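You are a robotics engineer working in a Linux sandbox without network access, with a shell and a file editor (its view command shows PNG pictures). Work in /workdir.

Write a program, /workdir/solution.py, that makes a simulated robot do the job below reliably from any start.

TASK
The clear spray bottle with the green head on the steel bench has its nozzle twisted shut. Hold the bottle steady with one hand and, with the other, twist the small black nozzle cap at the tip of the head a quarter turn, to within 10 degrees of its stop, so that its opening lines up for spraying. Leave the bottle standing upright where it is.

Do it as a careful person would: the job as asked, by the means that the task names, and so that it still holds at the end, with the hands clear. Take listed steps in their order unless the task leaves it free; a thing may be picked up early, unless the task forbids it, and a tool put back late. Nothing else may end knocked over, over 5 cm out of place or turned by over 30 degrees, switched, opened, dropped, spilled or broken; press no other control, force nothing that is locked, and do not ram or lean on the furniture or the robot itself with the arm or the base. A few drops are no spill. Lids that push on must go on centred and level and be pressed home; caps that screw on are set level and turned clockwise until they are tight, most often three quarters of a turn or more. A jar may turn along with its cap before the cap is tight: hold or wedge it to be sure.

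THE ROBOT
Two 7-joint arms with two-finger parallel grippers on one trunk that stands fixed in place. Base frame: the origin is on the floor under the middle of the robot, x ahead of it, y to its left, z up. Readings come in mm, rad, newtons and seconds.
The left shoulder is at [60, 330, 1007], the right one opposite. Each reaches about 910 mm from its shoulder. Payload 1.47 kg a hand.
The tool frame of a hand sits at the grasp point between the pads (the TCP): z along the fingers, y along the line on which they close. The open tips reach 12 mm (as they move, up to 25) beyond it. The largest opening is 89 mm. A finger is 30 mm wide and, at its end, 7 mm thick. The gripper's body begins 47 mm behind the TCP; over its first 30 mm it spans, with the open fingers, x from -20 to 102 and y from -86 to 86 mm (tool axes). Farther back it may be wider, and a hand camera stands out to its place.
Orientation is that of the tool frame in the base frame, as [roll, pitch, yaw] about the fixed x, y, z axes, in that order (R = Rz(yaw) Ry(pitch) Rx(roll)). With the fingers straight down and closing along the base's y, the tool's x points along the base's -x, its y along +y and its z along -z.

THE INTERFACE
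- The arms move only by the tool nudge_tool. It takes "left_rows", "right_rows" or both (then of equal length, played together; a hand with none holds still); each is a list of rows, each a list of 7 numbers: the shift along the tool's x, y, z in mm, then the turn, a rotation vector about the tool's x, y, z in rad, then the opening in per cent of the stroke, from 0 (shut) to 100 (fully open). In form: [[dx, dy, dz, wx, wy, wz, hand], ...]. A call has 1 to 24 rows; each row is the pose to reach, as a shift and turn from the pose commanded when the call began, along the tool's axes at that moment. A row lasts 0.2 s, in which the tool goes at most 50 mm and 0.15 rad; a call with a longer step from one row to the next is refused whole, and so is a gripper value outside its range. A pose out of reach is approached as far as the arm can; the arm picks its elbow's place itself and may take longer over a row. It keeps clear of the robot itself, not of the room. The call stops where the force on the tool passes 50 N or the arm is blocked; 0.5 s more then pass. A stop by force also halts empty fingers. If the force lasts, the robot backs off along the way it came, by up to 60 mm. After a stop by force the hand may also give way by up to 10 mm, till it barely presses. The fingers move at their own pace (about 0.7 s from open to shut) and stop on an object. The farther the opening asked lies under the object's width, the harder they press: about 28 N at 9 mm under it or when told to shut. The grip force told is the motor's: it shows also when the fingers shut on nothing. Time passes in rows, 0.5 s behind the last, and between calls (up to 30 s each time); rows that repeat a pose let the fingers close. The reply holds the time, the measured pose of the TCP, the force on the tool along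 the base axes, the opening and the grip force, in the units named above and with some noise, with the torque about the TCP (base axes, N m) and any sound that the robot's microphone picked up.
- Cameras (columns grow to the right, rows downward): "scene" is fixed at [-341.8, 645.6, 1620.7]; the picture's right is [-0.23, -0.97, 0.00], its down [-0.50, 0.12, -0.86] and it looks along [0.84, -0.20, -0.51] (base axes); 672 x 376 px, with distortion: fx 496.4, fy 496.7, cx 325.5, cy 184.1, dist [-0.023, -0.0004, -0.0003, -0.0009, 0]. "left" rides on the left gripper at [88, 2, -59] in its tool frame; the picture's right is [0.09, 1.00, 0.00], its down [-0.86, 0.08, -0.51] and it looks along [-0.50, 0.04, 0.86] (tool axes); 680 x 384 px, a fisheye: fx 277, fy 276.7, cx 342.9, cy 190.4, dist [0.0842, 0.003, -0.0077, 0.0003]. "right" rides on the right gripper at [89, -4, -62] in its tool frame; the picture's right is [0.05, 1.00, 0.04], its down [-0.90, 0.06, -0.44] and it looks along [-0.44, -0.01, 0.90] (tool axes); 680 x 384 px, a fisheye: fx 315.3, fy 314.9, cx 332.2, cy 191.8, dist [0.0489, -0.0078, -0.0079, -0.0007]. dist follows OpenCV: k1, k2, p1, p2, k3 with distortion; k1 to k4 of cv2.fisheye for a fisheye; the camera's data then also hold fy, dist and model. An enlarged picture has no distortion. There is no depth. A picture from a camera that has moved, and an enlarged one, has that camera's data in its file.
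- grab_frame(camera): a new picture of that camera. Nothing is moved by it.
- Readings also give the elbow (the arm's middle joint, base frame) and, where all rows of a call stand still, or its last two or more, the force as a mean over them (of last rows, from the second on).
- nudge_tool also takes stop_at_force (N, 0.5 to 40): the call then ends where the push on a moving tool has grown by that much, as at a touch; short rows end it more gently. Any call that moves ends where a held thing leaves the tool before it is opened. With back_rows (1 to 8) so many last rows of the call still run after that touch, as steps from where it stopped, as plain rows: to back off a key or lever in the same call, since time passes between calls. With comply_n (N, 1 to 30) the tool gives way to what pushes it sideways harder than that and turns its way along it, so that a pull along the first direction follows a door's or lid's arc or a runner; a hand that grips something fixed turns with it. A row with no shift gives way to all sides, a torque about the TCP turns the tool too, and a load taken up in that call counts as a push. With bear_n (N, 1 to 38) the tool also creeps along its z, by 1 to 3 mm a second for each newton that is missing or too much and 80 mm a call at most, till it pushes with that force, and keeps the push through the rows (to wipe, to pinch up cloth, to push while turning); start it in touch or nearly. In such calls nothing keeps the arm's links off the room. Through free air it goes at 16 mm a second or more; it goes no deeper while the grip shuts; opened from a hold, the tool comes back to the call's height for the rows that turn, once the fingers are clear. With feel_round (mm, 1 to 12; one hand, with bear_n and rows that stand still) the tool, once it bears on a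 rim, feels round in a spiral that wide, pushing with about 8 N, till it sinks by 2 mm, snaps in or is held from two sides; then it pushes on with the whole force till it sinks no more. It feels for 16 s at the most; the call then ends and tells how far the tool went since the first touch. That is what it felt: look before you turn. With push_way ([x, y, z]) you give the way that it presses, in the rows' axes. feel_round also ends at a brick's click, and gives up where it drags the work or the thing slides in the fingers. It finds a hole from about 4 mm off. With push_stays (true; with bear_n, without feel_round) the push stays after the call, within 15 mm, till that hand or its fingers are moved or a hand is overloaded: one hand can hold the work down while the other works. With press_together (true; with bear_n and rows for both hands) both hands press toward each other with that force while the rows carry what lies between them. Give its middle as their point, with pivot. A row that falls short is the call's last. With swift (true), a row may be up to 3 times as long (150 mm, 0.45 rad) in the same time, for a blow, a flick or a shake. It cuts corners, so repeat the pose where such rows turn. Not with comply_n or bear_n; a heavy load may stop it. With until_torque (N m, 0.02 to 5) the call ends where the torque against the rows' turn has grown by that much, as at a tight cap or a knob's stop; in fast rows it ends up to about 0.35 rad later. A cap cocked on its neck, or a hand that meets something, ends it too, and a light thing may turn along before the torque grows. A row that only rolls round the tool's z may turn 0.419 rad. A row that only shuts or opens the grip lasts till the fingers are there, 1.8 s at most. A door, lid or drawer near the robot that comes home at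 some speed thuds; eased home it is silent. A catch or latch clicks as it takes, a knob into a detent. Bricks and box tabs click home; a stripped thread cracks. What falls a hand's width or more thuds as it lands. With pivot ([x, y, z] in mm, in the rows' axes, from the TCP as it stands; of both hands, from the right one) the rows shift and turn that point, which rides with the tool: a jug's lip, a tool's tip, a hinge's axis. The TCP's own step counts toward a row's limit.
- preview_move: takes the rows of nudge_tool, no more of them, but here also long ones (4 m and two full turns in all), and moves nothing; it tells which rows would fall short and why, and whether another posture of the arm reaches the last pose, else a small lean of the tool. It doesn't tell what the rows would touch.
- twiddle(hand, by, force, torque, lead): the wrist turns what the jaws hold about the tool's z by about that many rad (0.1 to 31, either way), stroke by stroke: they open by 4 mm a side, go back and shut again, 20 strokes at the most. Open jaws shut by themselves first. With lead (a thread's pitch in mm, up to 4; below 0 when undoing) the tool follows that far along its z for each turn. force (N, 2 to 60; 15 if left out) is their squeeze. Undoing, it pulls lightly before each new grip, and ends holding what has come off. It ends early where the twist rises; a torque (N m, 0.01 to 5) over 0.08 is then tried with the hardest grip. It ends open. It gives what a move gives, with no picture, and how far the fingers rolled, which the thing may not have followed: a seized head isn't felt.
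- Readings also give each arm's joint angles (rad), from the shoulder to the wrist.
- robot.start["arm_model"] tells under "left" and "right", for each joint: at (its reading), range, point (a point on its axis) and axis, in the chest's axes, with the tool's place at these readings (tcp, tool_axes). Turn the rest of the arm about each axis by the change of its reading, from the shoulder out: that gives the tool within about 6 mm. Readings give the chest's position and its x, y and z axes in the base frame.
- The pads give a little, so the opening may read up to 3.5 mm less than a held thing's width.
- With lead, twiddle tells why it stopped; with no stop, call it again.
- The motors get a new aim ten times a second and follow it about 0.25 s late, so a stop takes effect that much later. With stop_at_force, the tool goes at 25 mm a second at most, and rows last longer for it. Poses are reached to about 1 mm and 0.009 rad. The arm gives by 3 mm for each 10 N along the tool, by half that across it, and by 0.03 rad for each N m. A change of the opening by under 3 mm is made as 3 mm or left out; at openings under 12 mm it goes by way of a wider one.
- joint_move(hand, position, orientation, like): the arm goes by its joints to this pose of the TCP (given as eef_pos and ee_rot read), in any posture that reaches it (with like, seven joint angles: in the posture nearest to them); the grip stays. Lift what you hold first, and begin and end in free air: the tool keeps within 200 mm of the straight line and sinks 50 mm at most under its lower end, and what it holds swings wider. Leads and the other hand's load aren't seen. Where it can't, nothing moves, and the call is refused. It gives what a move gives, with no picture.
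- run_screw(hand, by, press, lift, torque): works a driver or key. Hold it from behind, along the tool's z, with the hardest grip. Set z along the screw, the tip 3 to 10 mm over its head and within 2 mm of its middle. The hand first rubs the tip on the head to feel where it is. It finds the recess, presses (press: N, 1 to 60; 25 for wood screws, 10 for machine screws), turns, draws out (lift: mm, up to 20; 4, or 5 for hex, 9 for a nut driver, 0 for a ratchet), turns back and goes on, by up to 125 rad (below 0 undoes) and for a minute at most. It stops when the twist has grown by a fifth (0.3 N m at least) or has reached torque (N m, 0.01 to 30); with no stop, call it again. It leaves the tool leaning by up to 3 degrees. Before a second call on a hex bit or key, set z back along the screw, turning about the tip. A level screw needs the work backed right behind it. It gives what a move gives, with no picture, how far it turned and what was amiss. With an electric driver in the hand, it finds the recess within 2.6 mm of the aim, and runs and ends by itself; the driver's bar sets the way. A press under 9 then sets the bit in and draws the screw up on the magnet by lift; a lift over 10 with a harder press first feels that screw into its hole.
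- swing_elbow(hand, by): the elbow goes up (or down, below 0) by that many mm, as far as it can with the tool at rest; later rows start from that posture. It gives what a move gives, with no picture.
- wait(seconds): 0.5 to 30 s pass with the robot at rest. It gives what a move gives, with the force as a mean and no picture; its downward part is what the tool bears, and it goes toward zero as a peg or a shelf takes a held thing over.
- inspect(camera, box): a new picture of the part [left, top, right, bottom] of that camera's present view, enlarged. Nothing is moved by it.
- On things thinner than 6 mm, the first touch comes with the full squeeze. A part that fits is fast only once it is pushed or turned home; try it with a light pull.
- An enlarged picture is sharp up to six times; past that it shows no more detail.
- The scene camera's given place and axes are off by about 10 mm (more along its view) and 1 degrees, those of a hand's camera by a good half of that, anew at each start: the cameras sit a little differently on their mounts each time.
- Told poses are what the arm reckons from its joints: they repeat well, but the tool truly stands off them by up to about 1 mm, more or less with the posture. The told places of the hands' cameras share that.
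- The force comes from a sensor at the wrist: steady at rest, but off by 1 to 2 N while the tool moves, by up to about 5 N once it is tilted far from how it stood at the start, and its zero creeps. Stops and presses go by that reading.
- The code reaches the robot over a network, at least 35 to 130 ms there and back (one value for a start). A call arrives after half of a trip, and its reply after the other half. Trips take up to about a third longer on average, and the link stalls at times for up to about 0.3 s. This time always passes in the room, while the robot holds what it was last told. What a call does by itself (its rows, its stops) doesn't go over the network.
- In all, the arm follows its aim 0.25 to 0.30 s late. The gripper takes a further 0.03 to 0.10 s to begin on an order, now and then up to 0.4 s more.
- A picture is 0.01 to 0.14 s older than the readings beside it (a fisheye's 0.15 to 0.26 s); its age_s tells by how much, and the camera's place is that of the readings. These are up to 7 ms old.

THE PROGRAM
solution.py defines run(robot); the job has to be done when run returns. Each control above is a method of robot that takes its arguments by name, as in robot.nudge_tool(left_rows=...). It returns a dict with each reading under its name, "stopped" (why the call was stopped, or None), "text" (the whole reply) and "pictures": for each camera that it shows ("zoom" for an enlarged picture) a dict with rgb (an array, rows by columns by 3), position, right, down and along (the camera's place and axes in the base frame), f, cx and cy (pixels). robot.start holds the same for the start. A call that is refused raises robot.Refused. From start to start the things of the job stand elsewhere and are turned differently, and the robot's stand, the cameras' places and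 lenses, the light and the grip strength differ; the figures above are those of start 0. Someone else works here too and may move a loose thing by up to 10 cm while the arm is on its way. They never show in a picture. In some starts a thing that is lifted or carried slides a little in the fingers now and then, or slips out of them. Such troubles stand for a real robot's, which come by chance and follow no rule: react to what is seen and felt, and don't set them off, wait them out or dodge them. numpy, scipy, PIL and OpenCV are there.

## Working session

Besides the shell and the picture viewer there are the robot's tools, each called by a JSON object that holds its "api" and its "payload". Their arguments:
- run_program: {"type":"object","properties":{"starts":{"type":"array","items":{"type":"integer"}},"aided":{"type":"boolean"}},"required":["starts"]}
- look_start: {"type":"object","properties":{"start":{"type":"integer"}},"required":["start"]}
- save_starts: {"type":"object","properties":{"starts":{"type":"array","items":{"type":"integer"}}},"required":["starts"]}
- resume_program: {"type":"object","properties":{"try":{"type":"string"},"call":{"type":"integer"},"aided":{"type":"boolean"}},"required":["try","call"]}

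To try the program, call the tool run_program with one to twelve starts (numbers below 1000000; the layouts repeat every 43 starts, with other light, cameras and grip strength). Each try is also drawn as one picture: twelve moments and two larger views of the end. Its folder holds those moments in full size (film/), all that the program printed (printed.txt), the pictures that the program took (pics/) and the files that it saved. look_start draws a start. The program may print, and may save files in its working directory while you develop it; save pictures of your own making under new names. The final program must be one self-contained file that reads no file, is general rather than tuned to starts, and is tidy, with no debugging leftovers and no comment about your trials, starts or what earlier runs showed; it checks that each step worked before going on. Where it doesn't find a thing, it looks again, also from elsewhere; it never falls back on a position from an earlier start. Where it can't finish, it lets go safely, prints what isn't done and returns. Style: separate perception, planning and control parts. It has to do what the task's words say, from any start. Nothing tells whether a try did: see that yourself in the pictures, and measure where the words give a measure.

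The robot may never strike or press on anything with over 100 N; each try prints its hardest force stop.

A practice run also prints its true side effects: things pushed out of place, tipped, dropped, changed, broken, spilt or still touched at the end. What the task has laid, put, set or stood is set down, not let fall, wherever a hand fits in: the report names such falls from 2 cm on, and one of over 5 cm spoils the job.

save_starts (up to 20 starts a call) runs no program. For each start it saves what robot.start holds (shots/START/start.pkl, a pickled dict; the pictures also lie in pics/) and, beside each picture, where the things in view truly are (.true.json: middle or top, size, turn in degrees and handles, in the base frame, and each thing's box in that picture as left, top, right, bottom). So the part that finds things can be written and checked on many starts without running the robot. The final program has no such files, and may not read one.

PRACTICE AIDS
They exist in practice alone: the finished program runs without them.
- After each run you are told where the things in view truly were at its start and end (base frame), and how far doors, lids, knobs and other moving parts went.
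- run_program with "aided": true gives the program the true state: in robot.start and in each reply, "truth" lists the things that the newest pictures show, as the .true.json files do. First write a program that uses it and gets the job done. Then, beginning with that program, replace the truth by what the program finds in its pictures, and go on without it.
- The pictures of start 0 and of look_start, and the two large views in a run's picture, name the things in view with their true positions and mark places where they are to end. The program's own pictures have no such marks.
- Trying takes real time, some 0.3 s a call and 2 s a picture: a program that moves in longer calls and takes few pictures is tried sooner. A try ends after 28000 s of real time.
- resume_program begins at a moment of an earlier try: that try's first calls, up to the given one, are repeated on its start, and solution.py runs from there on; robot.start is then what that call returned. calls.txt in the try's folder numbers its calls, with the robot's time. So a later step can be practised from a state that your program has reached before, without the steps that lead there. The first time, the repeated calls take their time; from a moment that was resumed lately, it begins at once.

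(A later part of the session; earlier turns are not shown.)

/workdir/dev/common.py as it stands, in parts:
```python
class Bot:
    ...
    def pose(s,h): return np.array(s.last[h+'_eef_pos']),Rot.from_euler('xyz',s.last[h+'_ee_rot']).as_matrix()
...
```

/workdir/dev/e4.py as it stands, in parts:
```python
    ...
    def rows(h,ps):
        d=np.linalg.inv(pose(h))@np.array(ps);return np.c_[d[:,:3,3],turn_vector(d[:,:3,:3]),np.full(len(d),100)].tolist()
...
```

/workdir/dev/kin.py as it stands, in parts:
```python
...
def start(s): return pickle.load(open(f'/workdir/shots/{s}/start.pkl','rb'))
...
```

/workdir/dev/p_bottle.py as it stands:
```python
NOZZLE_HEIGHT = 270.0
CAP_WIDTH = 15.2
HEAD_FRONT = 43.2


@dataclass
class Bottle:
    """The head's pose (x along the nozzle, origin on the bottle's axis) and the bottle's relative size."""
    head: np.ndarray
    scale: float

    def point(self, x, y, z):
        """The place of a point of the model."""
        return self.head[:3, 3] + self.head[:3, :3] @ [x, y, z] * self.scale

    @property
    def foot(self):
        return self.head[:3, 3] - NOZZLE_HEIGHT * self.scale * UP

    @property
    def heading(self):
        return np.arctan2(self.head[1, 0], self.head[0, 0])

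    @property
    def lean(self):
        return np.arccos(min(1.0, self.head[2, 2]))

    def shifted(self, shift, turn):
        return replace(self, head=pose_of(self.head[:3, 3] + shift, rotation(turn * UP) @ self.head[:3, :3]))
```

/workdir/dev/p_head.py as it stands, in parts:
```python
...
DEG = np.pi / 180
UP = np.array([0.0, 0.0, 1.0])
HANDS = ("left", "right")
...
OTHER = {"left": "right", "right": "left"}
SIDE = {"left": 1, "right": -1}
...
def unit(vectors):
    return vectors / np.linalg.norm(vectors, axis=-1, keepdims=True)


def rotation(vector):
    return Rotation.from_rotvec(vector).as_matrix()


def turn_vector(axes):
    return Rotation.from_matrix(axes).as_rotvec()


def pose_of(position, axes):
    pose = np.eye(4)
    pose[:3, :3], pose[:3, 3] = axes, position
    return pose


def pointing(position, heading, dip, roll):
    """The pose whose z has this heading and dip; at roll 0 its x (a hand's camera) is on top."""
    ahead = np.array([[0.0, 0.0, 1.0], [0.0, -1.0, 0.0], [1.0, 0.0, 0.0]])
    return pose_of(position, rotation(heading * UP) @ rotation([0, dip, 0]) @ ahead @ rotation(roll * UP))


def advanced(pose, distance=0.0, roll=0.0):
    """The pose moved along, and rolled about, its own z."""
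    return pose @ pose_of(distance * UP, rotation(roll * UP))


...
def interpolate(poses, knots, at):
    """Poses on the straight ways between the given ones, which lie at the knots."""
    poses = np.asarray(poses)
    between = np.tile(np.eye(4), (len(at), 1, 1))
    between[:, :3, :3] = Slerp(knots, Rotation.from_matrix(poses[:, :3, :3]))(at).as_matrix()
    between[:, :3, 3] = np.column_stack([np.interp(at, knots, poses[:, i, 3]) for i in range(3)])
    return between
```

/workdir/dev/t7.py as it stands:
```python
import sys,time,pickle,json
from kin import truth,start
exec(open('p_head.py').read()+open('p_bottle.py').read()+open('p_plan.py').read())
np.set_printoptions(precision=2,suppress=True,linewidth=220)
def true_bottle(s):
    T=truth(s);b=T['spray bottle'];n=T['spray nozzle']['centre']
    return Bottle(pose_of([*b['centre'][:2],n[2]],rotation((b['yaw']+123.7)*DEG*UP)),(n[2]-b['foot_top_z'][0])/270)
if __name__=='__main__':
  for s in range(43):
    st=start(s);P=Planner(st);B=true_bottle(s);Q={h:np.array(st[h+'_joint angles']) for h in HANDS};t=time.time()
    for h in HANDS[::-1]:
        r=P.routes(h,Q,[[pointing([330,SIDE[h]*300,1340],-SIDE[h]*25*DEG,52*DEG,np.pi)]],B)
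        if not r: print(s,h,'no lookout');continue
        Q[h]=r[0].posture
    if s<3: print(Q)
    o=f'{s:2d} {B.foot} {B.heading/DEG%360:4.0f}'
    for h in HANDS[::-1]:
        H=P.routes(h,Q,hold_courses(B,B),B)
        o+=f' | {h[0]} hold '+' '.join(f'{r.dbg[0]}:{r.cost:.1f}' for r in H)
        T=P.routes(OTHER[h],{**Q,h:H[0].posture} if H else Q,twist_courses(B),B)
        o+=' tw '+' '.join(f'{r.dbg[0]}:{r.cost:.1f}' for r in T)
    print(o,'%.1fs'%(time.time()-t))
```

{"api": "run_program", "payload": {"starts": [14], "aided": true}}

```text
start 14: the program ran to its end; ended at 65 s after 45 calls; force stops 0; side effects: none; picture: runs/011_start14/film.png
truly, at the start (base frame, mm): spray bottle middle [823.0, 41.0, 931.0], turned 55.0 degrees; spray nozzle middle [773.0, 42.0, 1081.0], turned to 0.0 degrees (shut 0.0, open 90.0)
truly, at the end (base frame, mm): spray bottle middle [823.0, 41.0, 931.0], turned 55.0 degrees; spray nozzle middle [773.0, 42.0, 1081.0], turned to 0.0 degrees (shut 0.0, open 90.0); spray trigger middle [790.0, 41.0, 1053.0], turned to -0.0 degrees (shut 0.0, open 20.0); spray head middle [818.0, 41.0, 1060.0], turned 55.0 degrees; dish brush middle [668.0, -257.0, 831.0], turned -165.0 degrees; used fork middle [913.0, 6.0, 822.0], turned -127.0 degrees; used teaspoon middle [930.0, -69.0, 818.0], turned -134.0 degrees; sponge middle [528.0, -447.0, 827.0]
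truly, parts that move: spray nozzle turns from 0 (shut) to 90 (open) degrees: 0 at the start, 0 to 0 on the way, 0 at the end; spray trigger turns from 0 (shut) to 20 (open) degrees: -0 at the start, -0 to -0 on the way, -0 at the end; dryer start button slides from 0 (shut) to 4 (open) mm: -0 at the start, -0 to -0 on the way, -0 at the end
right [-0.14 -0.68  0.1   2.26  0.12  0.86 -1.66] sw 6.7 [-79.9, -304.0, 1268.0] [ -80.23 -304.31 1268.41] None
  swing -50 got -48.1 [-1.05 -0.92  0.59  2.2   0.85  1.16 -2.19] sw 54.6 dt 1.7 [0.81 0.  ] None time_s: 49.8 left_eef_pos: [480.0, 330.5, 1199.8] left_ee_ro
  swing 200 got 45.1 [-0.33 -0.69  0.22  2.25  0.27  0.88 -1.77] sw 15.4 dt 1.5 [0.55 0.  ] None time_s: 51.3 left_eef_pos: [480.0, 330.3, 1199.9] left_ee_ro
go right [ 1.89 -0.47 -1.4   2.48 -0.1  -0.32 -2.89] sw -27.6 [148.1, -433.2, 1272.0] [ 148.09 -432.83 1272.1 ] None
  swing 200 got 14.0 [ 1.94 -0.3  -1.66  2.39 -0.9  -0.39 -2.09] sw -17.5 dt 1.5 [0.91 0.  ] None time_s: 56.2 left_eef_pos: [480.0, 330.4, 1199.9] left_ee_ro
go left [ 0.9  -0.6  -0.66  2.33  0.18  0.33 -1.66] sw 28.1 [4.2, 452.9, 1272.0] [   4.22  452.77 1272.36] None
  swing 200 got 17.0 [ 0.56 -0.49 -0.37  2.29  0.64  0.41 -2.  ] sw 13.9 dt 1.2 [0.32 0.  ] None time_s: 59.1 left_eef_pos: [559.8, 229.9, 1190.7] left_ee_ro
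go left [ 1.78 -1.16 -0.99  2.52  0.66 -0.67 -2.57] sw 68.8 [157.0, 572.0, 1148.9] [ 157.74  572.24 1149.84] None
  swing 200 got 145.0 [ 1.1  -0.3  -1.07  2.48 -0.81 -0.78 -0.72] sw 15.9 dt 2.4 [0.79 0.  ] None time_s: 64.0 left_eef_pos: [559.2, 180.3, 1190.9] left_ee_ro
[520, -150, 1190] every row is in reach (-29, 14, 12)
[560, -150, 1190] every row is in reach (-25, 14, 12)
[620, -150, 1190] every row is in reach (-2, 14, 14)
[620, -150, 1120] left hand would fall short: row 24 (row 24: the arm would meet the other arm; short by 4.0 mm and 0.0 rad; no clear posture reaches the last pose from here; it does with  [(-42, 12, 14), (-54, 12, 14), (-60, 12, 14)]
[560, -150, 1100] left hand would fall short: row 22, 23, 24 (row 22: the arm would meet the other arm; short by 11.0 mm and 0.0 rad; no clear posture reaches the last pose from here; it d [(-39, 13, 14), (-49, 13, 14), (-55, 13, 14), (-54, 13, 14)]
[520, -150, 1050] left hand would fall short: row 22, 23, 24 (row 22: the arm would meet the other arm; short by 5.0 mm and 0.0 rad; no clear posture reaches the last pose from here; it do [(-38, 17, 14), (-40, 15, 14), (-45, 15, 14), (-44, 18, 15)]
[500, -200, 1290] every row is in reach (26, 14, 10)
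[620, -200, 1060] left hand would fall short: row 22, 23, 24 (row 22: the arm would meet the other arm; short by 3.0 mm and 0.0 rad; no clear posture reaches the last pose from here; it do [(-51, 12, 14), (-49, 12, 14), (-50, 13, 13), (-63, 13, 15)]
[480, -250, 1350] every row is in reach (62, 14, 10)
```

```bash
cd /workdir && sed 's/time_s.*//' runs/011_start14/printed.txt | head -60
```

```text
go left [ 0.77 -0.41 -0.37  1.37 -0.17  2.15 -1.24] sw 24.6 [22.2, 392.8, 1295.1] [  22.08  393.18 1295.4 ] None
go right [ 0.63 -0.39 -0.29  1.37 -0.13  2.14 -1.29] sw -18.8 [16.2, -381.1, 1296.8] [  16.08 -380.7  1297.07] None
go left [ 0.73 -0.78 -0.45  2.22 -0.59  1.   -1.13] sw 35.4 [-53.0, 461.0, 1249.1] [ -52.61  460.97 1249.38] None
  swing 200 got 15.0 [ 0.39 -0.7  -0.26  2.25 -0.32  0.9  -1.33] sw 18.1 dt 1.2 [0.86 0.  ] None 
go left [ 0.26 -0.69 -0.18  2.26 -0.21  0.86 -0.89] sw 12.4 [-79.0, 375.9, 1265.9] [ -78.25  376.18 1266.48] None
  swing -50 got -45.8 [ 1.04 -0.92 -0.58  2.2  -0.85  1.15 -0.43] sw 54.3 dt 1.5 [0.59 0.  ] None 
  swing 200 got 44.9 [ 0.33 -0.69 -0.22  2.26 -0.27  0.87 -0.85] sw 15.7 dt 1.6 [0.66 0.  ] None 
go left [ 0.45 -0.71 -0.29  2.24 -0.38  0.91 -1.28] sw 21.1 [-71.1, 410.1, 1261.9] [ -70.94  410.05 1262.  ] None
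  swing -50 got -47.9 [ 1.11 -0.94 -0.6   2.19 -0.9   1.21 -0.91] sw 58.1 dt 1.4 [1.12 0.  ] None 
  swing 200 got 54.1 [ 0.17 -0.68 -0.11  2.26 -0.14  0.86 -1.46] sw 7.6 dt 1.7 [0.51 0.  ] None 
go left [ 0.3  -0.69 -0.21  2.25 -0.25  0.88 -1.91] sw 14.4 [-75.9, 384.0, 1265.6] [ -75.75  383.93 1266.31] None
  swing -50 got -48.4 [ 1.08 -0.93 -0.59  2.19 -0.87  1.19 -1.46] sw 56.4 dt 1.6 [0.77 0.  ] None 
  swing 200 got 46.0 [ 0.41 -0.7  -0.28  2.25 -0.34  0.9  -1.83] sw 19.8 dt 1.5 [0.59 0.  ] None 
go left [ 0.29 -0.69 -0.2   2.26 -0.24  0.87 -1.39] sw 13.6 [-76.9, 380.9, 1266.2] [ -77.07  381.61 1266.09] None
  swing -50 got -47.2 [ 1.06 -0.92 -0.59  2.2  -0.86  1.17 -0.94] sw 55.3 dt 1.6 [0.28 0.  ] None 
  swing 200 got 45.9 [ 0.34 -0.69 -0.23  2.25 -0.28  0.88 -1.36] sw 16.2 dt 1.5 [0.55 0.  ] None 
go right [ 0.58 -0.74 -0.37  2.24 -0.47  0.94 -1.22] sw -27.8 [-64.9, -433.9, 1256.0] [ -64.76 -433.77 1256.66] None
  swing 200 got 7.0 [ 0.42 -0.7  -0.28  2.25 -0.35  0.9  -1.31] sw -20.2 dt 1.1 [0.81 0.  ] None 
go right [ 0.29 -0.69 -0.2   2.26 -0.25  0.87 -0.86] sw -13.7 [-77.2, -382.0, 1266.0] [ -77.69 -381.63 1265.92] None
  swing -50 got -48.9 [ 1.07 -0.93 -0.59  2.2  -0.88  1.18 -0.4 ] sw -56.2 dt 1.6 [0.71 0.  ] None 
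  swing 200 got 45.8 [ 0.41 -0.7  -0.27  2.25 -0.34  0.9  -0.79] sw -19.4 dt 1.5 [0.62 0.  ] None 
go right [ 0.54 -0.73 -0.35  2.24 -0.44  0.93 -1.24] sw -26.1 [-67.0, -426.9, 1258.1] [ -66.86 -427.33 1258.19] None
  swing -50 got -49.2 [ 1.15 -0.96 -0.61  2.19 -0.93  1.23 -0.9 ] sw -60.8 dt 1.4 [0.9 0. ] None 
  swing 200 got 55.1 [ 0.38 -0.7  -0.26  2.25 -0.31  0.89 -1.34] sw -18.0 dt 1.6 [0.46 0.  ] None 
go right [ 0.51 -0.72 -0.34  2.24 -0.41  0.92 -1.78] sw -24.5 [-69.1, -421.0, 1259.0] [ -69.1  -421.16 1259.36] None
  swing -50 got -44.0 [ 1.1  -0.94 -0.6   2.19 -0.89  1.2  -1.45] sw -57.7 dt 1.4 [0.1 0. ] None 
  swing 200 got 53.9 [-0.02 -0.67  0.02  2.26  0.02  0.85 -2.11] sw 1.1 dt 1.9 [1.1 0. ] None 
go right [-0.14 -0.68  0.1   2.26  0.12  0.86 -1.66] sw 6.7 [-79.9, -304.0, 1268.0] [ -80.23 -304.31 1268.41] None
  swing -50 got -48.1 [-1.05 -0.92  0.59  2.2   0.85  1.16 -2.19] sw 54.6 dt 1.7 [0.81 0.  ] None 
  swing 200 got 45.1 [-0.33 -0.69  0.22  2.25  0.27  0.88 -1.77] sw 15.4 dt 1.5 [0.55 0.  ] None 
go right [ 1.89 -0.47 -1.4   2.48 -0.1  -0.32 -2.89] sw -27.6 [148.1, -433.2, 1272.0] [ 148.09 -432.83 1272.1 ] None
  swing 200 got 14.0 [ 1.94 -0.3  -1.66  2.39 -0.9  -0.39 -2.09] sw -17.5 dt 1.5 [0.91 0.  ] None 
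go left [ 0.9  -0.6  -0.66  2.33  0.18  0.33 -1.66] sw 28.1 [4.2, 452.9, 1272.0] [   4.22  452.77 1272.36] None
  swing 200 got 17.0 [ 0.56 -0.49 -0.37  2.29  0.64  0.41 -2.  ] sw 13.9 dt 1.2 [0.32 0.  ] None 
go left [ 1.78 -1.16 -0.99  2.52  0.66 -0.67 -2.57] sw 68.8 [157.0, 572.0, 1148.9] [ 157.74  572.24 1149.84] None
  swing 200 got 145.0 [ 1.1  -0.3  -1.07  2.48 -0.81 -0.78 -0.72] sw 15.9 dt 2.4 [0.79 0.  ] None 
[520, -150, 1190] every row is in reach (-29, 14, 12)
[560, -150, 1190] every row is in reach (-25, 14, 12)
[620, -150, 1190] every row is in reach (-2, 14, 14)
[620, -150, 1120] left hand would fall short: row 24 (row 24: the arm would meet the other arm; short by 4.0 mm and 0.0 rad; no clear posture reaches the last pose from here; it does with  [(-42, 12, 14), (-54, 12, 14), (-60, 12, 14)]
[560, -150, 1100] left hand would fall short: row 22, 23, 24 (row 22: the arm would meet the other arm; short by 11.0 mm and 0.0 rad; no clear posture reaches the last pose from here; it d [(-39, 13, 14), (-49, 13, 14), (-55, 13, 14), (-54, 13, 14)]
[520, -150, 1050] left hand would fall short: row 22, 23, 24 (row 22: the arm would meet the other arm; short by 5.0 mm and 0.0 rad; no clear posture reaches the last pose from here; it do [(-38, 17, 14), (-40, 15, 14), (-45, 15, 14), (-44, 18, 15)]
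[500, -200, 1290] every row is in reach (26, 14, 10)
[620, -200, 1060] left hand would fall short: row 22, 23, 24 (row 22: the arm would meet the other arm; short by 3.0 mm and 0.0 rad; no clear posture reaches the last pose from here; it do [(-51, 12, 14), (-49, 12, 14), (-50, 13, 13), (-63, 13, 15)]
[480, -250, 1350] every row is in reach (62, 14, 10)
```

```bash
cd /workdir/dev && cat > p_plan.py <<'EOF'
# ---------------------------------------------------------------------------------------------
# Planning
# ---------------------------------------------------------------------------------------------

BODY_TO_NOZZLE = 123.7 * DEG
HOLD_SHORT = 12.0
FINGER_REACH = 25.0
HOLD_STYLES = [(135, 28 * DEG, np.pi), (135, 20 * DEG, np.pi), (135, 10 * DEG, np.pi), (122, 4 * DEG, 0.0)]
TWIST_STYLES = [(-90 * DEG, 90 * DEG), (0.0, 90 * DEG), (90 * DEG, 180 * DEG)]
HAND_BALLS = np.array([(0, 0, -247, 50), (0, 0, -190, 45), (0, 0, -140, 45), (0, 0, -100, 45),
                       (0, 50, -60, 25), (0, -50, -60, 25), (0, 35, -25, 20), (0, -35, -25, 20),
                       (0, 0, 5, 22), (88, 0, -60, 24)], float)
ARM_RADII = [65, 85, 62, 62, 78, 58, 55, 55, 55, 65]
BALL_RADII = np.r_[ARM_RADII, HAND_BALLS[:, 3]]
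UPPER_ARM, FOREARM, HAND = slice(0, 4), slice(4, 12), slice(12, None)
ARM_REACH = 720.0


class Arm:
    """One arm's kinematics; each method works on a batch of postures."""

    def __init__(self, start, hand):
        model = start["arm_model"][hand]
        chest = pose_of(start["chest position"], np.transpose(start["chest axes"]))
        self.zero = np.array(model["at"])
        self.low, self.high = np.transpose(model["range"])
        self.points = np.array(model["point"]) @ chest[:3, :3].T + chest[:3, 3]
        self.axes = unit(np.array(model["axis"]) @ chest[:3, :3].T)
        self.crosses = np.array([np.cross(np.eye(3), axis) for axis in self.axes])
        tool = chest @ pose_of(model["tcp"], np.transpose(model["tool_axes"]))
        self.tool = pose_of(tool[:3, 3], rotation(turn_vector(tool[:3, :3])))

    def forward(self, postures):
        """The tool's poses, a point on each joint's axis, and these axes."""
        turn, shift = np.tile(np.eye(3), (len(postures), 1, 1)), np.zeros(3)
        points, axes = [], []
        for angle, point, axis, cross in zip((postures - self.zero).T[..., None, None],
                                             self.points, self.axes, self.crosses):
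            points.append(turn @ point + shift)
            axes.append(turn @ axis)
            turn = turn @ (np.eye(3) + np.sin(angle) * cross + (1 - np.cos(angle)) * (cross @ cross))
            shift = points[-1] - turn @ point
        return pose_of(shift, turn) @ self.tool, np.stack(points, 1), np.stack(axes, 1)

    def step(self, postures, aims, elbow_heights=None):
        """The least joint motion toward the aims, which is how the robot follows its rows."""
        tools, points, axes = self.forward(postures)
        miss = np.hstack([(aims - tools)[:, :3, 3] / 1000,
                          turn_vector(aims[:, :3, :3] @ tools[:, :3, :3].swapaxes(1, 2))])
        effects = np.concatenate([np.cross(axes, tools[:, None, :3, 3] - points) / 1000, axes], 2)
        inverse = effects @ np.linalg.inv(effects.swapaxes(1, 2) @ effects + 1e-5 * np.eye(6))
        change = (inverse @ miss[..., None])[..., 0]
        lift = np.cross(axes, points[:, 3:4] - points)[..., 2] * (np.arange(7) < 3)
        lift -= (inverse @ (effects.swapaxes(1, 2) @ lift[..., None]))[..., 0]
        slope = np.linalg.norm(lift, axis=1) + 1e-6
        if elbow_heights is not None:
            change += lift * (np.clip((elbow_heights - points[:, 3, 2]) / slope, -0.25, 0.25) / slope)[:, None]
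        change /= np.maximum(1, np.abs(change).max(1, keepdims=True) / 0.4)
        return Step(postures + change, np.linalg.norm(miss, axis=1), 1 / np.linalg.norm(inverse, axis=(1, 2)), slope)

    def elbow_heights(self, postures):
        return self.forward(postures)[1][:, 3, 2]

    def postures_for(self, aims, present, count):
        """Various postures that reach the aims, and for each the index of its aim."""
        seeds = np.random.default_rng(0).uniform(-1, 1, (count, 7)) * [1.4, 1.0, 1.4, 0.3, 2.5, 1.5, 2.5]
        seeds += [present[0] / 2, 0, present[2] / 2, 1.8, 0, 0.3, 0]
        seeds[0] = present
        index = np.repeat(np.arange(len(aims)), count)
        postures = np.tile(seeds, (len(aims), 1))
        for _ in range(25):
            step = self.step(postures, aims[index])
            postures = np.clip(step.postures, self.low + 0.4, self.high - 0.4)
        return postures[step.miss < 0.002], index[step.miss < 0.002]

    def may_reach(self, course):
        wrists = np.array(course) @ np.r_[HAND_BALLS[0, :3], 1]
        return np.linalg.norm(wrists[:, :3] - self.points[1], axis=1).max() < ARM_REACH

    def balls(self, postures):
        """The middles of the balls that stand for the arm and the hand."""
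        tools, points, axes = self.forward(postures)
        shoulder, elbow, wrist = points[:, 1], points[:, 3], points[:, 5]
        arm = [shoulder - 130 * UP, shoulder] + [shoulder - k * axes[:, 2] for k in (100, 200)]
        arm += [elbow] + [wrist + k * axes[:, 4] for k in (280, 210, 140, 70, 0)]
        hand = HAND_BALLS[:, :3] @ tools[:, :3, :3].swapaxes(1, 2) + tools[:, None, :3, 3]
        return np.concatenate([np.stack(arm, 1), hand], 1)


@dataclass
class Step:
    postures: np.ndarray
    miss: np.ndarray
    agility: np.ndarray
    elbow_slope: np.ndarray


def least_gap(balls, others, other_radii):
    """For each posture, the least gap between its balls and the other, fixed ones."""
    gaps = (cdist(balls.reshape(-1, 3), others) - other_radii).min(1)
    return (gaps.reshape(len(balls), -1) - BALL_RADII).min(1)


def room(value, least, ample):
    return (value - least) / (ample - least)


def arm_room(balls, other_balls):
    return room(least_gap(balls, other_balls, BALL_RADII), 0, 30)


def cramp(rooms):
    """The cost of little room."""
    return np.where(rooms < 0, np.inf, (1 - np.minimum(rooms, 1)) ** 2)


class Rehearsal:
    """Plays a batch of motions on the arm's model and notes the least room that each leaves."""

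    def __init__(self, arm, postures, bottle, other_balls):
        self.arm, self.postures, self.bottle, self.other_balls = arm, postures, bottle, other_balls
        self.travel = np.zeros(len(postures))
        self.rooms, self.trace = [], []
        self.note(arm.step(postures, arm.forward(postures)[0]))

    def note(self, step, at_bottle=False):
        self.travel += np.where(step.miss < 0.04, np.linalg.norm(step.postures - self.postures, axis=1), np.inf)
        self.postures = step.postures
        balls = self.arm.balls(self.postures)
        own = np.linalg.norm(balls[:, HAND, None] - balls[:, None, UPPER_ARM], axis=3)
        rooms = [room(np.minimum(self.postures - self.arm.low, self.arm.high - self.postures).min(1), 0.25, 0.6),
                 room(step.agility, 0.02, 0.06),
                 room((own - BALL_RADII[HAND, None] - BALL_RADII[UPPER_ARM]).min((1, 2)), 0, 40)]
        heights = balls[..., 2] - BALL_RADII - self.bottle.foot[2]
        column = np.array([self.bottle.point(0, 0, -depth) for depth in (25, 80, 140, 200)])
        rooms += [room(heights[:, FOREARM].min(1), 45, 160), room(heights[:, HAND].min(1), 25, 80),
                  room(least_gap(balls, column, -np.inf if at_bottle else 55 * self.bottle.scale), 20, 50)]
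        if self.other_balls is not None:
            rooms.append(arm_room(balls, self.other_balls))
        self.rooms.append(np.column_stack(rooms))
        self.trace.append(balls)

    def follow(self, ways, at_bottle=False):
        for aims in ways.swapaxes(0, 1):
            self.note(self.arm.step(self.arm.step(self.postures, aims).postures, aims), at_bottle)

    def swing(self, heights):
        """Swings the elbows to these heights where the side they go to is certain; tells where it did."""
        aims = self.arm.forward(self.postures)[0]
        steps = [self.arm.step(self.postures, aims)]
        for _ in range(9):
            steps.append(self.arm.step(steps[-1].postures, aims, heights))
        swung = np.abs(self.arm.elbow_heights(self.postures) - heights) > 12
        swung &= np.abs(self.arm.elbow_heights(steps[-1].postures) - heights) < 2
        swung &= (np.min([step.elbow_slope for step in steps], 0) > 8) & (steps[-1].elbow_slope > 25)
        for step in steps[1:]:
            self.note(self.arm.step(np.where(swung[:, None], step.postures, self.postures), aims))
        return swung

    def costs(self, forgiving):
        """Forgiving allows for as little room as there was at the beginning."""
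        rooms = np.min(self.rooms, 0) - forgiving * np.minimum(self.rooms[0] - 0.1, 0)
        return cramp(rooms).sum(1) + 0.04 * self.travel


@dataclass
class Route:
    """A way to the first pose of a course, in stretches of (poses, the elbow's height after them or None)."""
    stretches: list
    course: list
    trace: np.ndarray
    cost: float
    dbg: object = None


def find_routes(arm, present, courses, bottle, other_balls=None, variety=80):
    """Workable routes through any of the courses, the cheapest first."""
    ids = [i for i, course in enumerate(courses) if arm.may_reach(course)]
    courses = [course for course in courses if arm.may_reach(course)]
    if not courses:
        return []
    goals, index = arm.postures_for(np.array(courses)[:, 0], present, variety)
    if not len(goals):
        return []
    knots = np.arange(len(courses[0]))
    lines = np.array([interpolate(course, knots, np.linspace(0, knots[-1], 6 * knots[-1])) for course in courses])

    there = Rehearsal(arm, goals, bottle, other_balls)
    there.follow(lines[index], at_bottle=True)
    costs = there.costs(False) + 0.06 * np.linalg.norm(goals - present, axis=1)
    best = np.argsort(costs)[:min(80, np.isfinite(costs).sum())]
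    if not len(best):
        return []
    goals, index = goals[best], index[best]

    whole, stretches = Rehearsal(arm, np.tile(present, (len(goals), 1)), bottle, other_balls), []
    for remaining in (3, 2, 1):
        begin = whole.postures
        end = begin + (goals - begin) / remaining
        ways = np.stack([arm.forward(postures)[0] for postures in np.linspace(begin, end, 13)[1:]], 1)
        heights = arm.elbow_heights(end)
        whole.follow(ways)
        stretches.append((ways, np.where(whole.swing(heights), heights, None)))
    whole.follow(lines[index], at_bottle=True)
    costs, traces = whole.costs(True), np.stack(whole.trace, 1)
    return [Route([(ways[i], heights[i]) for ways, heights in stretches], courses[index[i]], traces[i], costs[i],
                  (ids[index[i]], whole.postures[i], np.min(whole.rooms, 0)[i]))
            for i in np.argsort(costs) if np.isfinite(costs[i])]


def hold_courses(bottle, placed):
    carry = placed.head @ np.linalg.inv(bottle.head)
    courses = []
    for side, (height, dip, roll) in product((0, np.pi), HOLD_STYLES):
        middle = bottle.foot + height * bottle.scale * UP
        grasp = advanced(pointing(middle, bottle.heading - BODY_TO_NOZZLE + side, dip, roll), -HOLD_SHORT)
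        far = advanced(grasp, -120)
        far[2, 3] = middle[2] + 70
        courses.append([far, advanced(grasp, -75), grasp, carry @ grasp])
    return courses


def cap_pose(bottle):
    """The tool's pose, camera on top, with the fingertips on the cap and just short of the head."""
    on_axis = pose_of(bottle.point(HEAD_FRONT, 0, 0), bottle.head[:3, :3]) @ pointing(np.zeros(3), np.pi, 0, 0)
    return advanced(on_axis, -FINGER_REACH - 3)


def twist_courses(bottle):
    courses = []
    for roll, swing in TWIST_STYLES:
        grasp = advanced(cap_pose(bottle), roll=roll)
        courses.append([advanced(grasp, -60, swing), advanced(grasp, -45, swing / 2), advanced(grasp, -30),
                        grasp, advanced(grasp, roll=100 * DEG)])
    return courses


def best_pair(arms, postures, bottle, placed):
    """The cheapest way to hold and twist with the bottle so placed: (cost, holding hand, its route), or None."""
    options = []
    for holder, twister in OTHER.items():
        holds, twists = hold_courses(bottle, placed), twist_courses(placed)
        if not any(map(arms[holder].may_reach, holds)):
            continue
        twists = find_routes(arms[twister], postures[twister], twists, placed)[:25]
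        if not twists:
            continue
        waiting = arms[twister].balls(postures[twister][None])[0]
        traces = np.concatenate([route.trace[::2] for route in twists])
        for hold in find_routes(arms[holder], postures[holder], holds, bottle, waiting)[:25]:
            costs = cramp(arm_room(traces, hold.trace[-1]).reshape(len(twists), -1).min(1))
            costs += [route.cost for route in twists]
            options.append((hold.cost + costs.min(), holder, hold, twists[costs.argmin()]))
    return min((option for option in options if np.isfinite(option[0])), key=lambda option: option[0], default=None)
EOF
python3 - <<'EOF'
s=open('/workdir/dev/p_head.py').read()
s=s.replace('''    pose = np.eye(4)
    pose[:3, :3], pose[:3, 3] = axes, position
''','''    pose = np.tile(np.eye(4), np.shape(axes)[:-2] + (1, 1))
    pose[..., :3, :3], pose[..., :3, 3] = axes, position
''')
a=s.index("    between = np.tile")
s=s[:a]+'''    positions = np.column_stack([np.interp(at, knots, poses[:, i, 3]) for i in range(3)])
    return pose_of(positions, Slerp(knots, Rotation.from_matrix(poses[:, :3, :3]))(at).as_matrix())


'''
open('/workdir/dev/p_head.py','w').write(s)
EOF
cat > t10.py <<'EOF'
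exec(open('t7.py').read().split("if __name__")[0])
def swivel(b):
    s,e,w=b[1],b[4],b[9];a=unit(w-s);u=unit(UP-a*a[2]);l=np.cross(u,a)
    return np.arctan2((e-s)@l,(e-s)@u)/DEG
def desc(r): return f"s{r.dbg[0]} c{r.cost:.1f} sw{swivel(r.trace[-1]):.0f} n{sum(h is not None for _,h in r.stretches)} {np.minimum(r.dbg[2],1).round(1)}"
if __name__=='__main__':
  for s in range(int(sys.argv[1]),43,2):
    st=start(s);A={h:Arm(st,h) for h in HANDS};B=true_bottle(s);Q={h:np.array(st[h+'_joint angles']) for h in HANDS}
    for h in HANDS[::-1]:
        p=pointing([330,SIDE[h]*300,1340],-SIDE[h]*25*DEG,52*DEG,np.pi)
        r=find_routes(A[h],Q[h],[[p,p]],B)
        Q[h]=r[0].dbg[1]
    t=time.time();o=best_pair(A,Q,B,B)
    print(f'{s:2d} {B.foot} {B.heading/DEG%360:4.0f}',o and f'{o[0]:.1f} {o[1]} {desc(o[2])} | {desc(o[3])}','%.1fs'%(time.time()-t))
EOF
export OMP_NUM_THREADS=1; (python3 t10.py 0 > /tmp/a & python3 t10.py 1 > /tmp/b; wait); sort -n /tmp/a /tmp/b
```

```text
 0 [525. 857. 819.]  230 None 0.0s
 1 [748. 137. 813.]  138 1.4 right s1 c1.0 sw51 n2 [1.  1.  1.  0.4 0.5 0.6 1. ] | s0 c0.3 sw73 n2 [0.9 1.  1.  1.  1.  1. ] 0.9s
 2 [564. 130. 890.]  145 1.3 right s3 c0.8 sw83 n0 [1.  1.  1.  0.2 1.  0.7 1. ] | s1 c0.5 sw-8 n0 [0.6 1.  1.  1.  1.  1. ] 0.9s
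 3 [793.  24. 807.]  176 1.3 right s0 c0.9 sw95 n3 [0.5 1.  1.  0.7 0.7 0.5 1. ] | s0 c0.4 sw-62 n3 [1.  1.  1.  0.7 1.  1. ] 1.2s
 4 [ 469. -321.  813.]   42 None 0.0s
 5 [792. -59. 796.]  110 None 1.0s
 6 [824. -81. 818.]  181 1.6 right s0 c0.6 sw42 n3 [0.9 1.  1.  0.7 0.8 0.5 1. ] | s0 c0.3 sw-80 n0 [0.8 1.  1.  0.8 1.  1. ] 1.1s
 7 [781. 124. 801.]   81 None 0.0s
 8 [559. -30. 908.]  116 2.2 right s0 c1.4 sw93 n1 [1.  0.6 1.  0.6 1.  0.1 1. ] | s0 c0.3 sw-8 n0 [1. 1. 1. 1. 1. 1.] 1.1s
 9 [681.  43. 817.]  163 0.8 left s3 c0.5 sw-63 n1 [1.  1.  1.  0.4 1.  1.  1. ] | s0 c0.3 sw48 n2 [1.  1.  1.  0.8 1.  0.8] 1.6s
10 [588. -73. 903.]  190 1.0 left s5 c0.4 sw20 n0 [1.  0.7 1.  1.  0.8 0.6 1. ] | s0 c0.6 sw53 n0 [0.5 1.  1.  0.7 1.  1. ] 2.5s
11 [547. -91. 804.]   99 1.4 right s3 c1.1 sw87 n0 [0.6 1.  1.  0.1 1.  1.  1. ] | s2 c0.3 sw3 n0 [1. 1. 1. 1. 1. 1.] 0.9s
12 [ 705. -199.  794.]  108 1.2 right s0 c0.8 sw98 n1 [0.6 1.  1.  0.9 0.7 0.5 1. ] | s0 c0.3 sw3 n0 [1. 1. 1. 1. 1. 1.] 0.8s
13 [ 654. -106.  803.]  151 0.9 left s3 c0.6 sw-75 n2 [0.8 1.  1.  0.4 1.  0.9 1. ] | s0 c0.3 sw64 n3 [1.  1.  1.  0.7 1.  1. ] 1.8s
14 [823.  41. 812.]  179 1.0 right s0 c0.5 sw78 n3 [1.  1.  1.  1.  0.8 0.5 1. ] | s0 c0.3 sw-75 n2 [1.  1.  1.  0.7 1.  1. ] 0.8s
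15 [755.  68. 911.]  219 0.8 left s5 c0.3 sw22 n0 [1.  1.  1.  1.  0.8 0.6 1. ] | s1 c0.5 sw33 n3 [0.6 1.  1.  1.  1.  1. ] 1.0s
16 [582.  18. 797.]  224 1.7 left s4 c0.4 sw5 n0 [1.  1.  1.  1.  0.7 0.6 1. ] | s1 c1.3 sw6 n0 [0.2 1.  1.  0.4 1.  1. ] 1.9s
17 [ 388. -176.  883.]  134 None 1.3s
18 [764.  51. 908.]  100 1.1 right s3 c0.7 sw71 n1 [1.  1.  1.  0.2 1.  0.8 1. ] | s0 c0.3 sw15 n0 [1. 1. 1. 1. 1. 1.] 1.1s
19 [ 703. -166.  809.]   72 None 0.0s
20 [680.  14. 914.]  182 0.9 right s1 c0.7 sw39 n2 [1.  1.  1.  0.5 0.8 0.6 1. ] | s0 c0.2 sw-68 n0 [1.  1.  1.  0.9 1.  1. ] 1.1s
21 [786. -15. 803.]  134 1.2 right s1 c0.8 sw75 n3 [0.7 1.  1.  1.  0.4 0.6 1. ] | s0 c0.4 sw55 n0 [1.  1.  1.  0.7 1.  0.9] 0.7s
22 [812.  40. 876.]  202 1.3 right s3 c1.1 sw-75 n1 [1.  0.6 1.  0.3 1.  0.6 1. ] | s1 c0.3 sw-55 n0 [1. 1. 1. 1. 1. 1.] 1.0s
23 [769.  76. 828.]   64 None 0.0s
24 [ 663. -219.  795.]  144 1.4 right s0 c0.6 sw87 n3 [0.7 1.  1.  1.  0.7 0.5 1. ] | s0 c0.5 sw-41 n1 [1.  0.9 1.  0.6 1.  0.9] 0.8s
25 [ 634. -121.  917.]  158 0.6 right s1 c0.4 sw69 n2 [1.  1.  1.  0.9 0.8 0.5 1. ] | s0 c0.2 sw-53 n1 [1. 1. 1. 1. 1. 1.] 1.0s
26 [731.  69. 805.]  106 1.5 right s1 c1.0 sw71 n3 [1.  1.  1.  0.4 0.5 0.6 1. ] | s0 c0.3 sw3 n0 [1. 1. 1. 1. 1. 1.] 1.2s
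27 [819. -35. 788.]   88 None 0.0s
28 [694. -99. 879.]   71 None 0.0s
29 [ 729. -137.  803.]  213 1.3 left s5 c0.6 sw38 n0 [1.  0.7 1.  1.  0.4 0.8 1. ] | s2 c0.8 sw-2 n0 [0.8 1.  1.  0.3 1.  1. ] 0.9s
30 [ 611. -127.  815.]  211 1.3 left s4 c0.4 sw23 n0 [1.  1.  1.  1.  0.7 0.6 1. ] | s1 c0.9 sw9 n0 [0.4 1.  1.  0.5 1.  1. ] 1.8s
31 [749. -25. 812.]  199 1.5 right s0 c0.6 sw-79 n2 [1.  1.  1.  0.8 0.7 0.4 1. ] | s1 c0.3 sw-60 n1 [1. 1. 1. 1. 1. 1.] 1.1s
32 [697.  17. 906.]  107 1.8 right s1 c1.5 sw76 n3 [1.  1.  1.  0.5 0.7 0.  1. ] | s0 c0.3 sw3 n0 [1. 1. 1. 1. 1. 1.] 1.1s
33 [727. -24. 913.]  161 0.7 right s1 c0.5 sw59 n2 [1.  1.  1.  0.7 0.8 0.6 1. ] | s0 c0.2 sw-53 n0 [1. 1. 1. 1. 1. 1.] 1.5s
34 [699. -94. 786.]  126 1.4 right s1 c1.0 sw82 n3 [0.7 1.  1.  1.  0.4 0.4 1. ] | s0 c0.4 sw42 n1 [1.  1.  1.  0.7 1.  1. ] 1.3s
35 [741. 159. 804.]  204 None 0.7s
36 [ 589. -169.  800.]  166 3.2 right s0 c2.1 sw30 n2 [0.7 1.  1.  0.  0.7 0.1 1. ] | s0 c0.2 sw-86 n1 [0.9 1.  1.  0.9 1.  1. ] 0.7s
37 [644.  81. 901.]  174 0.7 right s1 c0.5 sw60 n2 [1.  1.  1.  0.7 0.7 0.6 1. ] | s0 c0.2 sw-61 n1 [0.9 1.  1.  1.  1.  1. ] 1.5s
38 [656.  -5. 901.]  112 None 0.8s
39 [ 591. -136.  872.]   66 1.4 right s3 c0.8 sw80 n0 [1.  1.  1.  0.2 1.  0.9 1. ] | s0 c0.7 sw22 n0 [1.  0.4 1.  1.  1.  0.9] 0.8s
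40 [ 617. -158.  899.]  160 1.1 right s1 c0.8 sw47 n2 [0.9 1.  1.  0.4 0.7 0.6 1. ] | s0 c0.2 sw-59 n1 [1.  1.  1.  0.9 1.  1. ] 1.3s
41 [587. -13. 882.]  141 1.6 right s1 c1.3 sw75 n1 [1.  1.  1.  0.8 0.7 0.1 1. ] | s0 c0.3 sw-5 n0 [0.8 1.  1.  1.  1.  1. ] 1.9s
42 [736. -74. 901.]  112 None 1.1s
```

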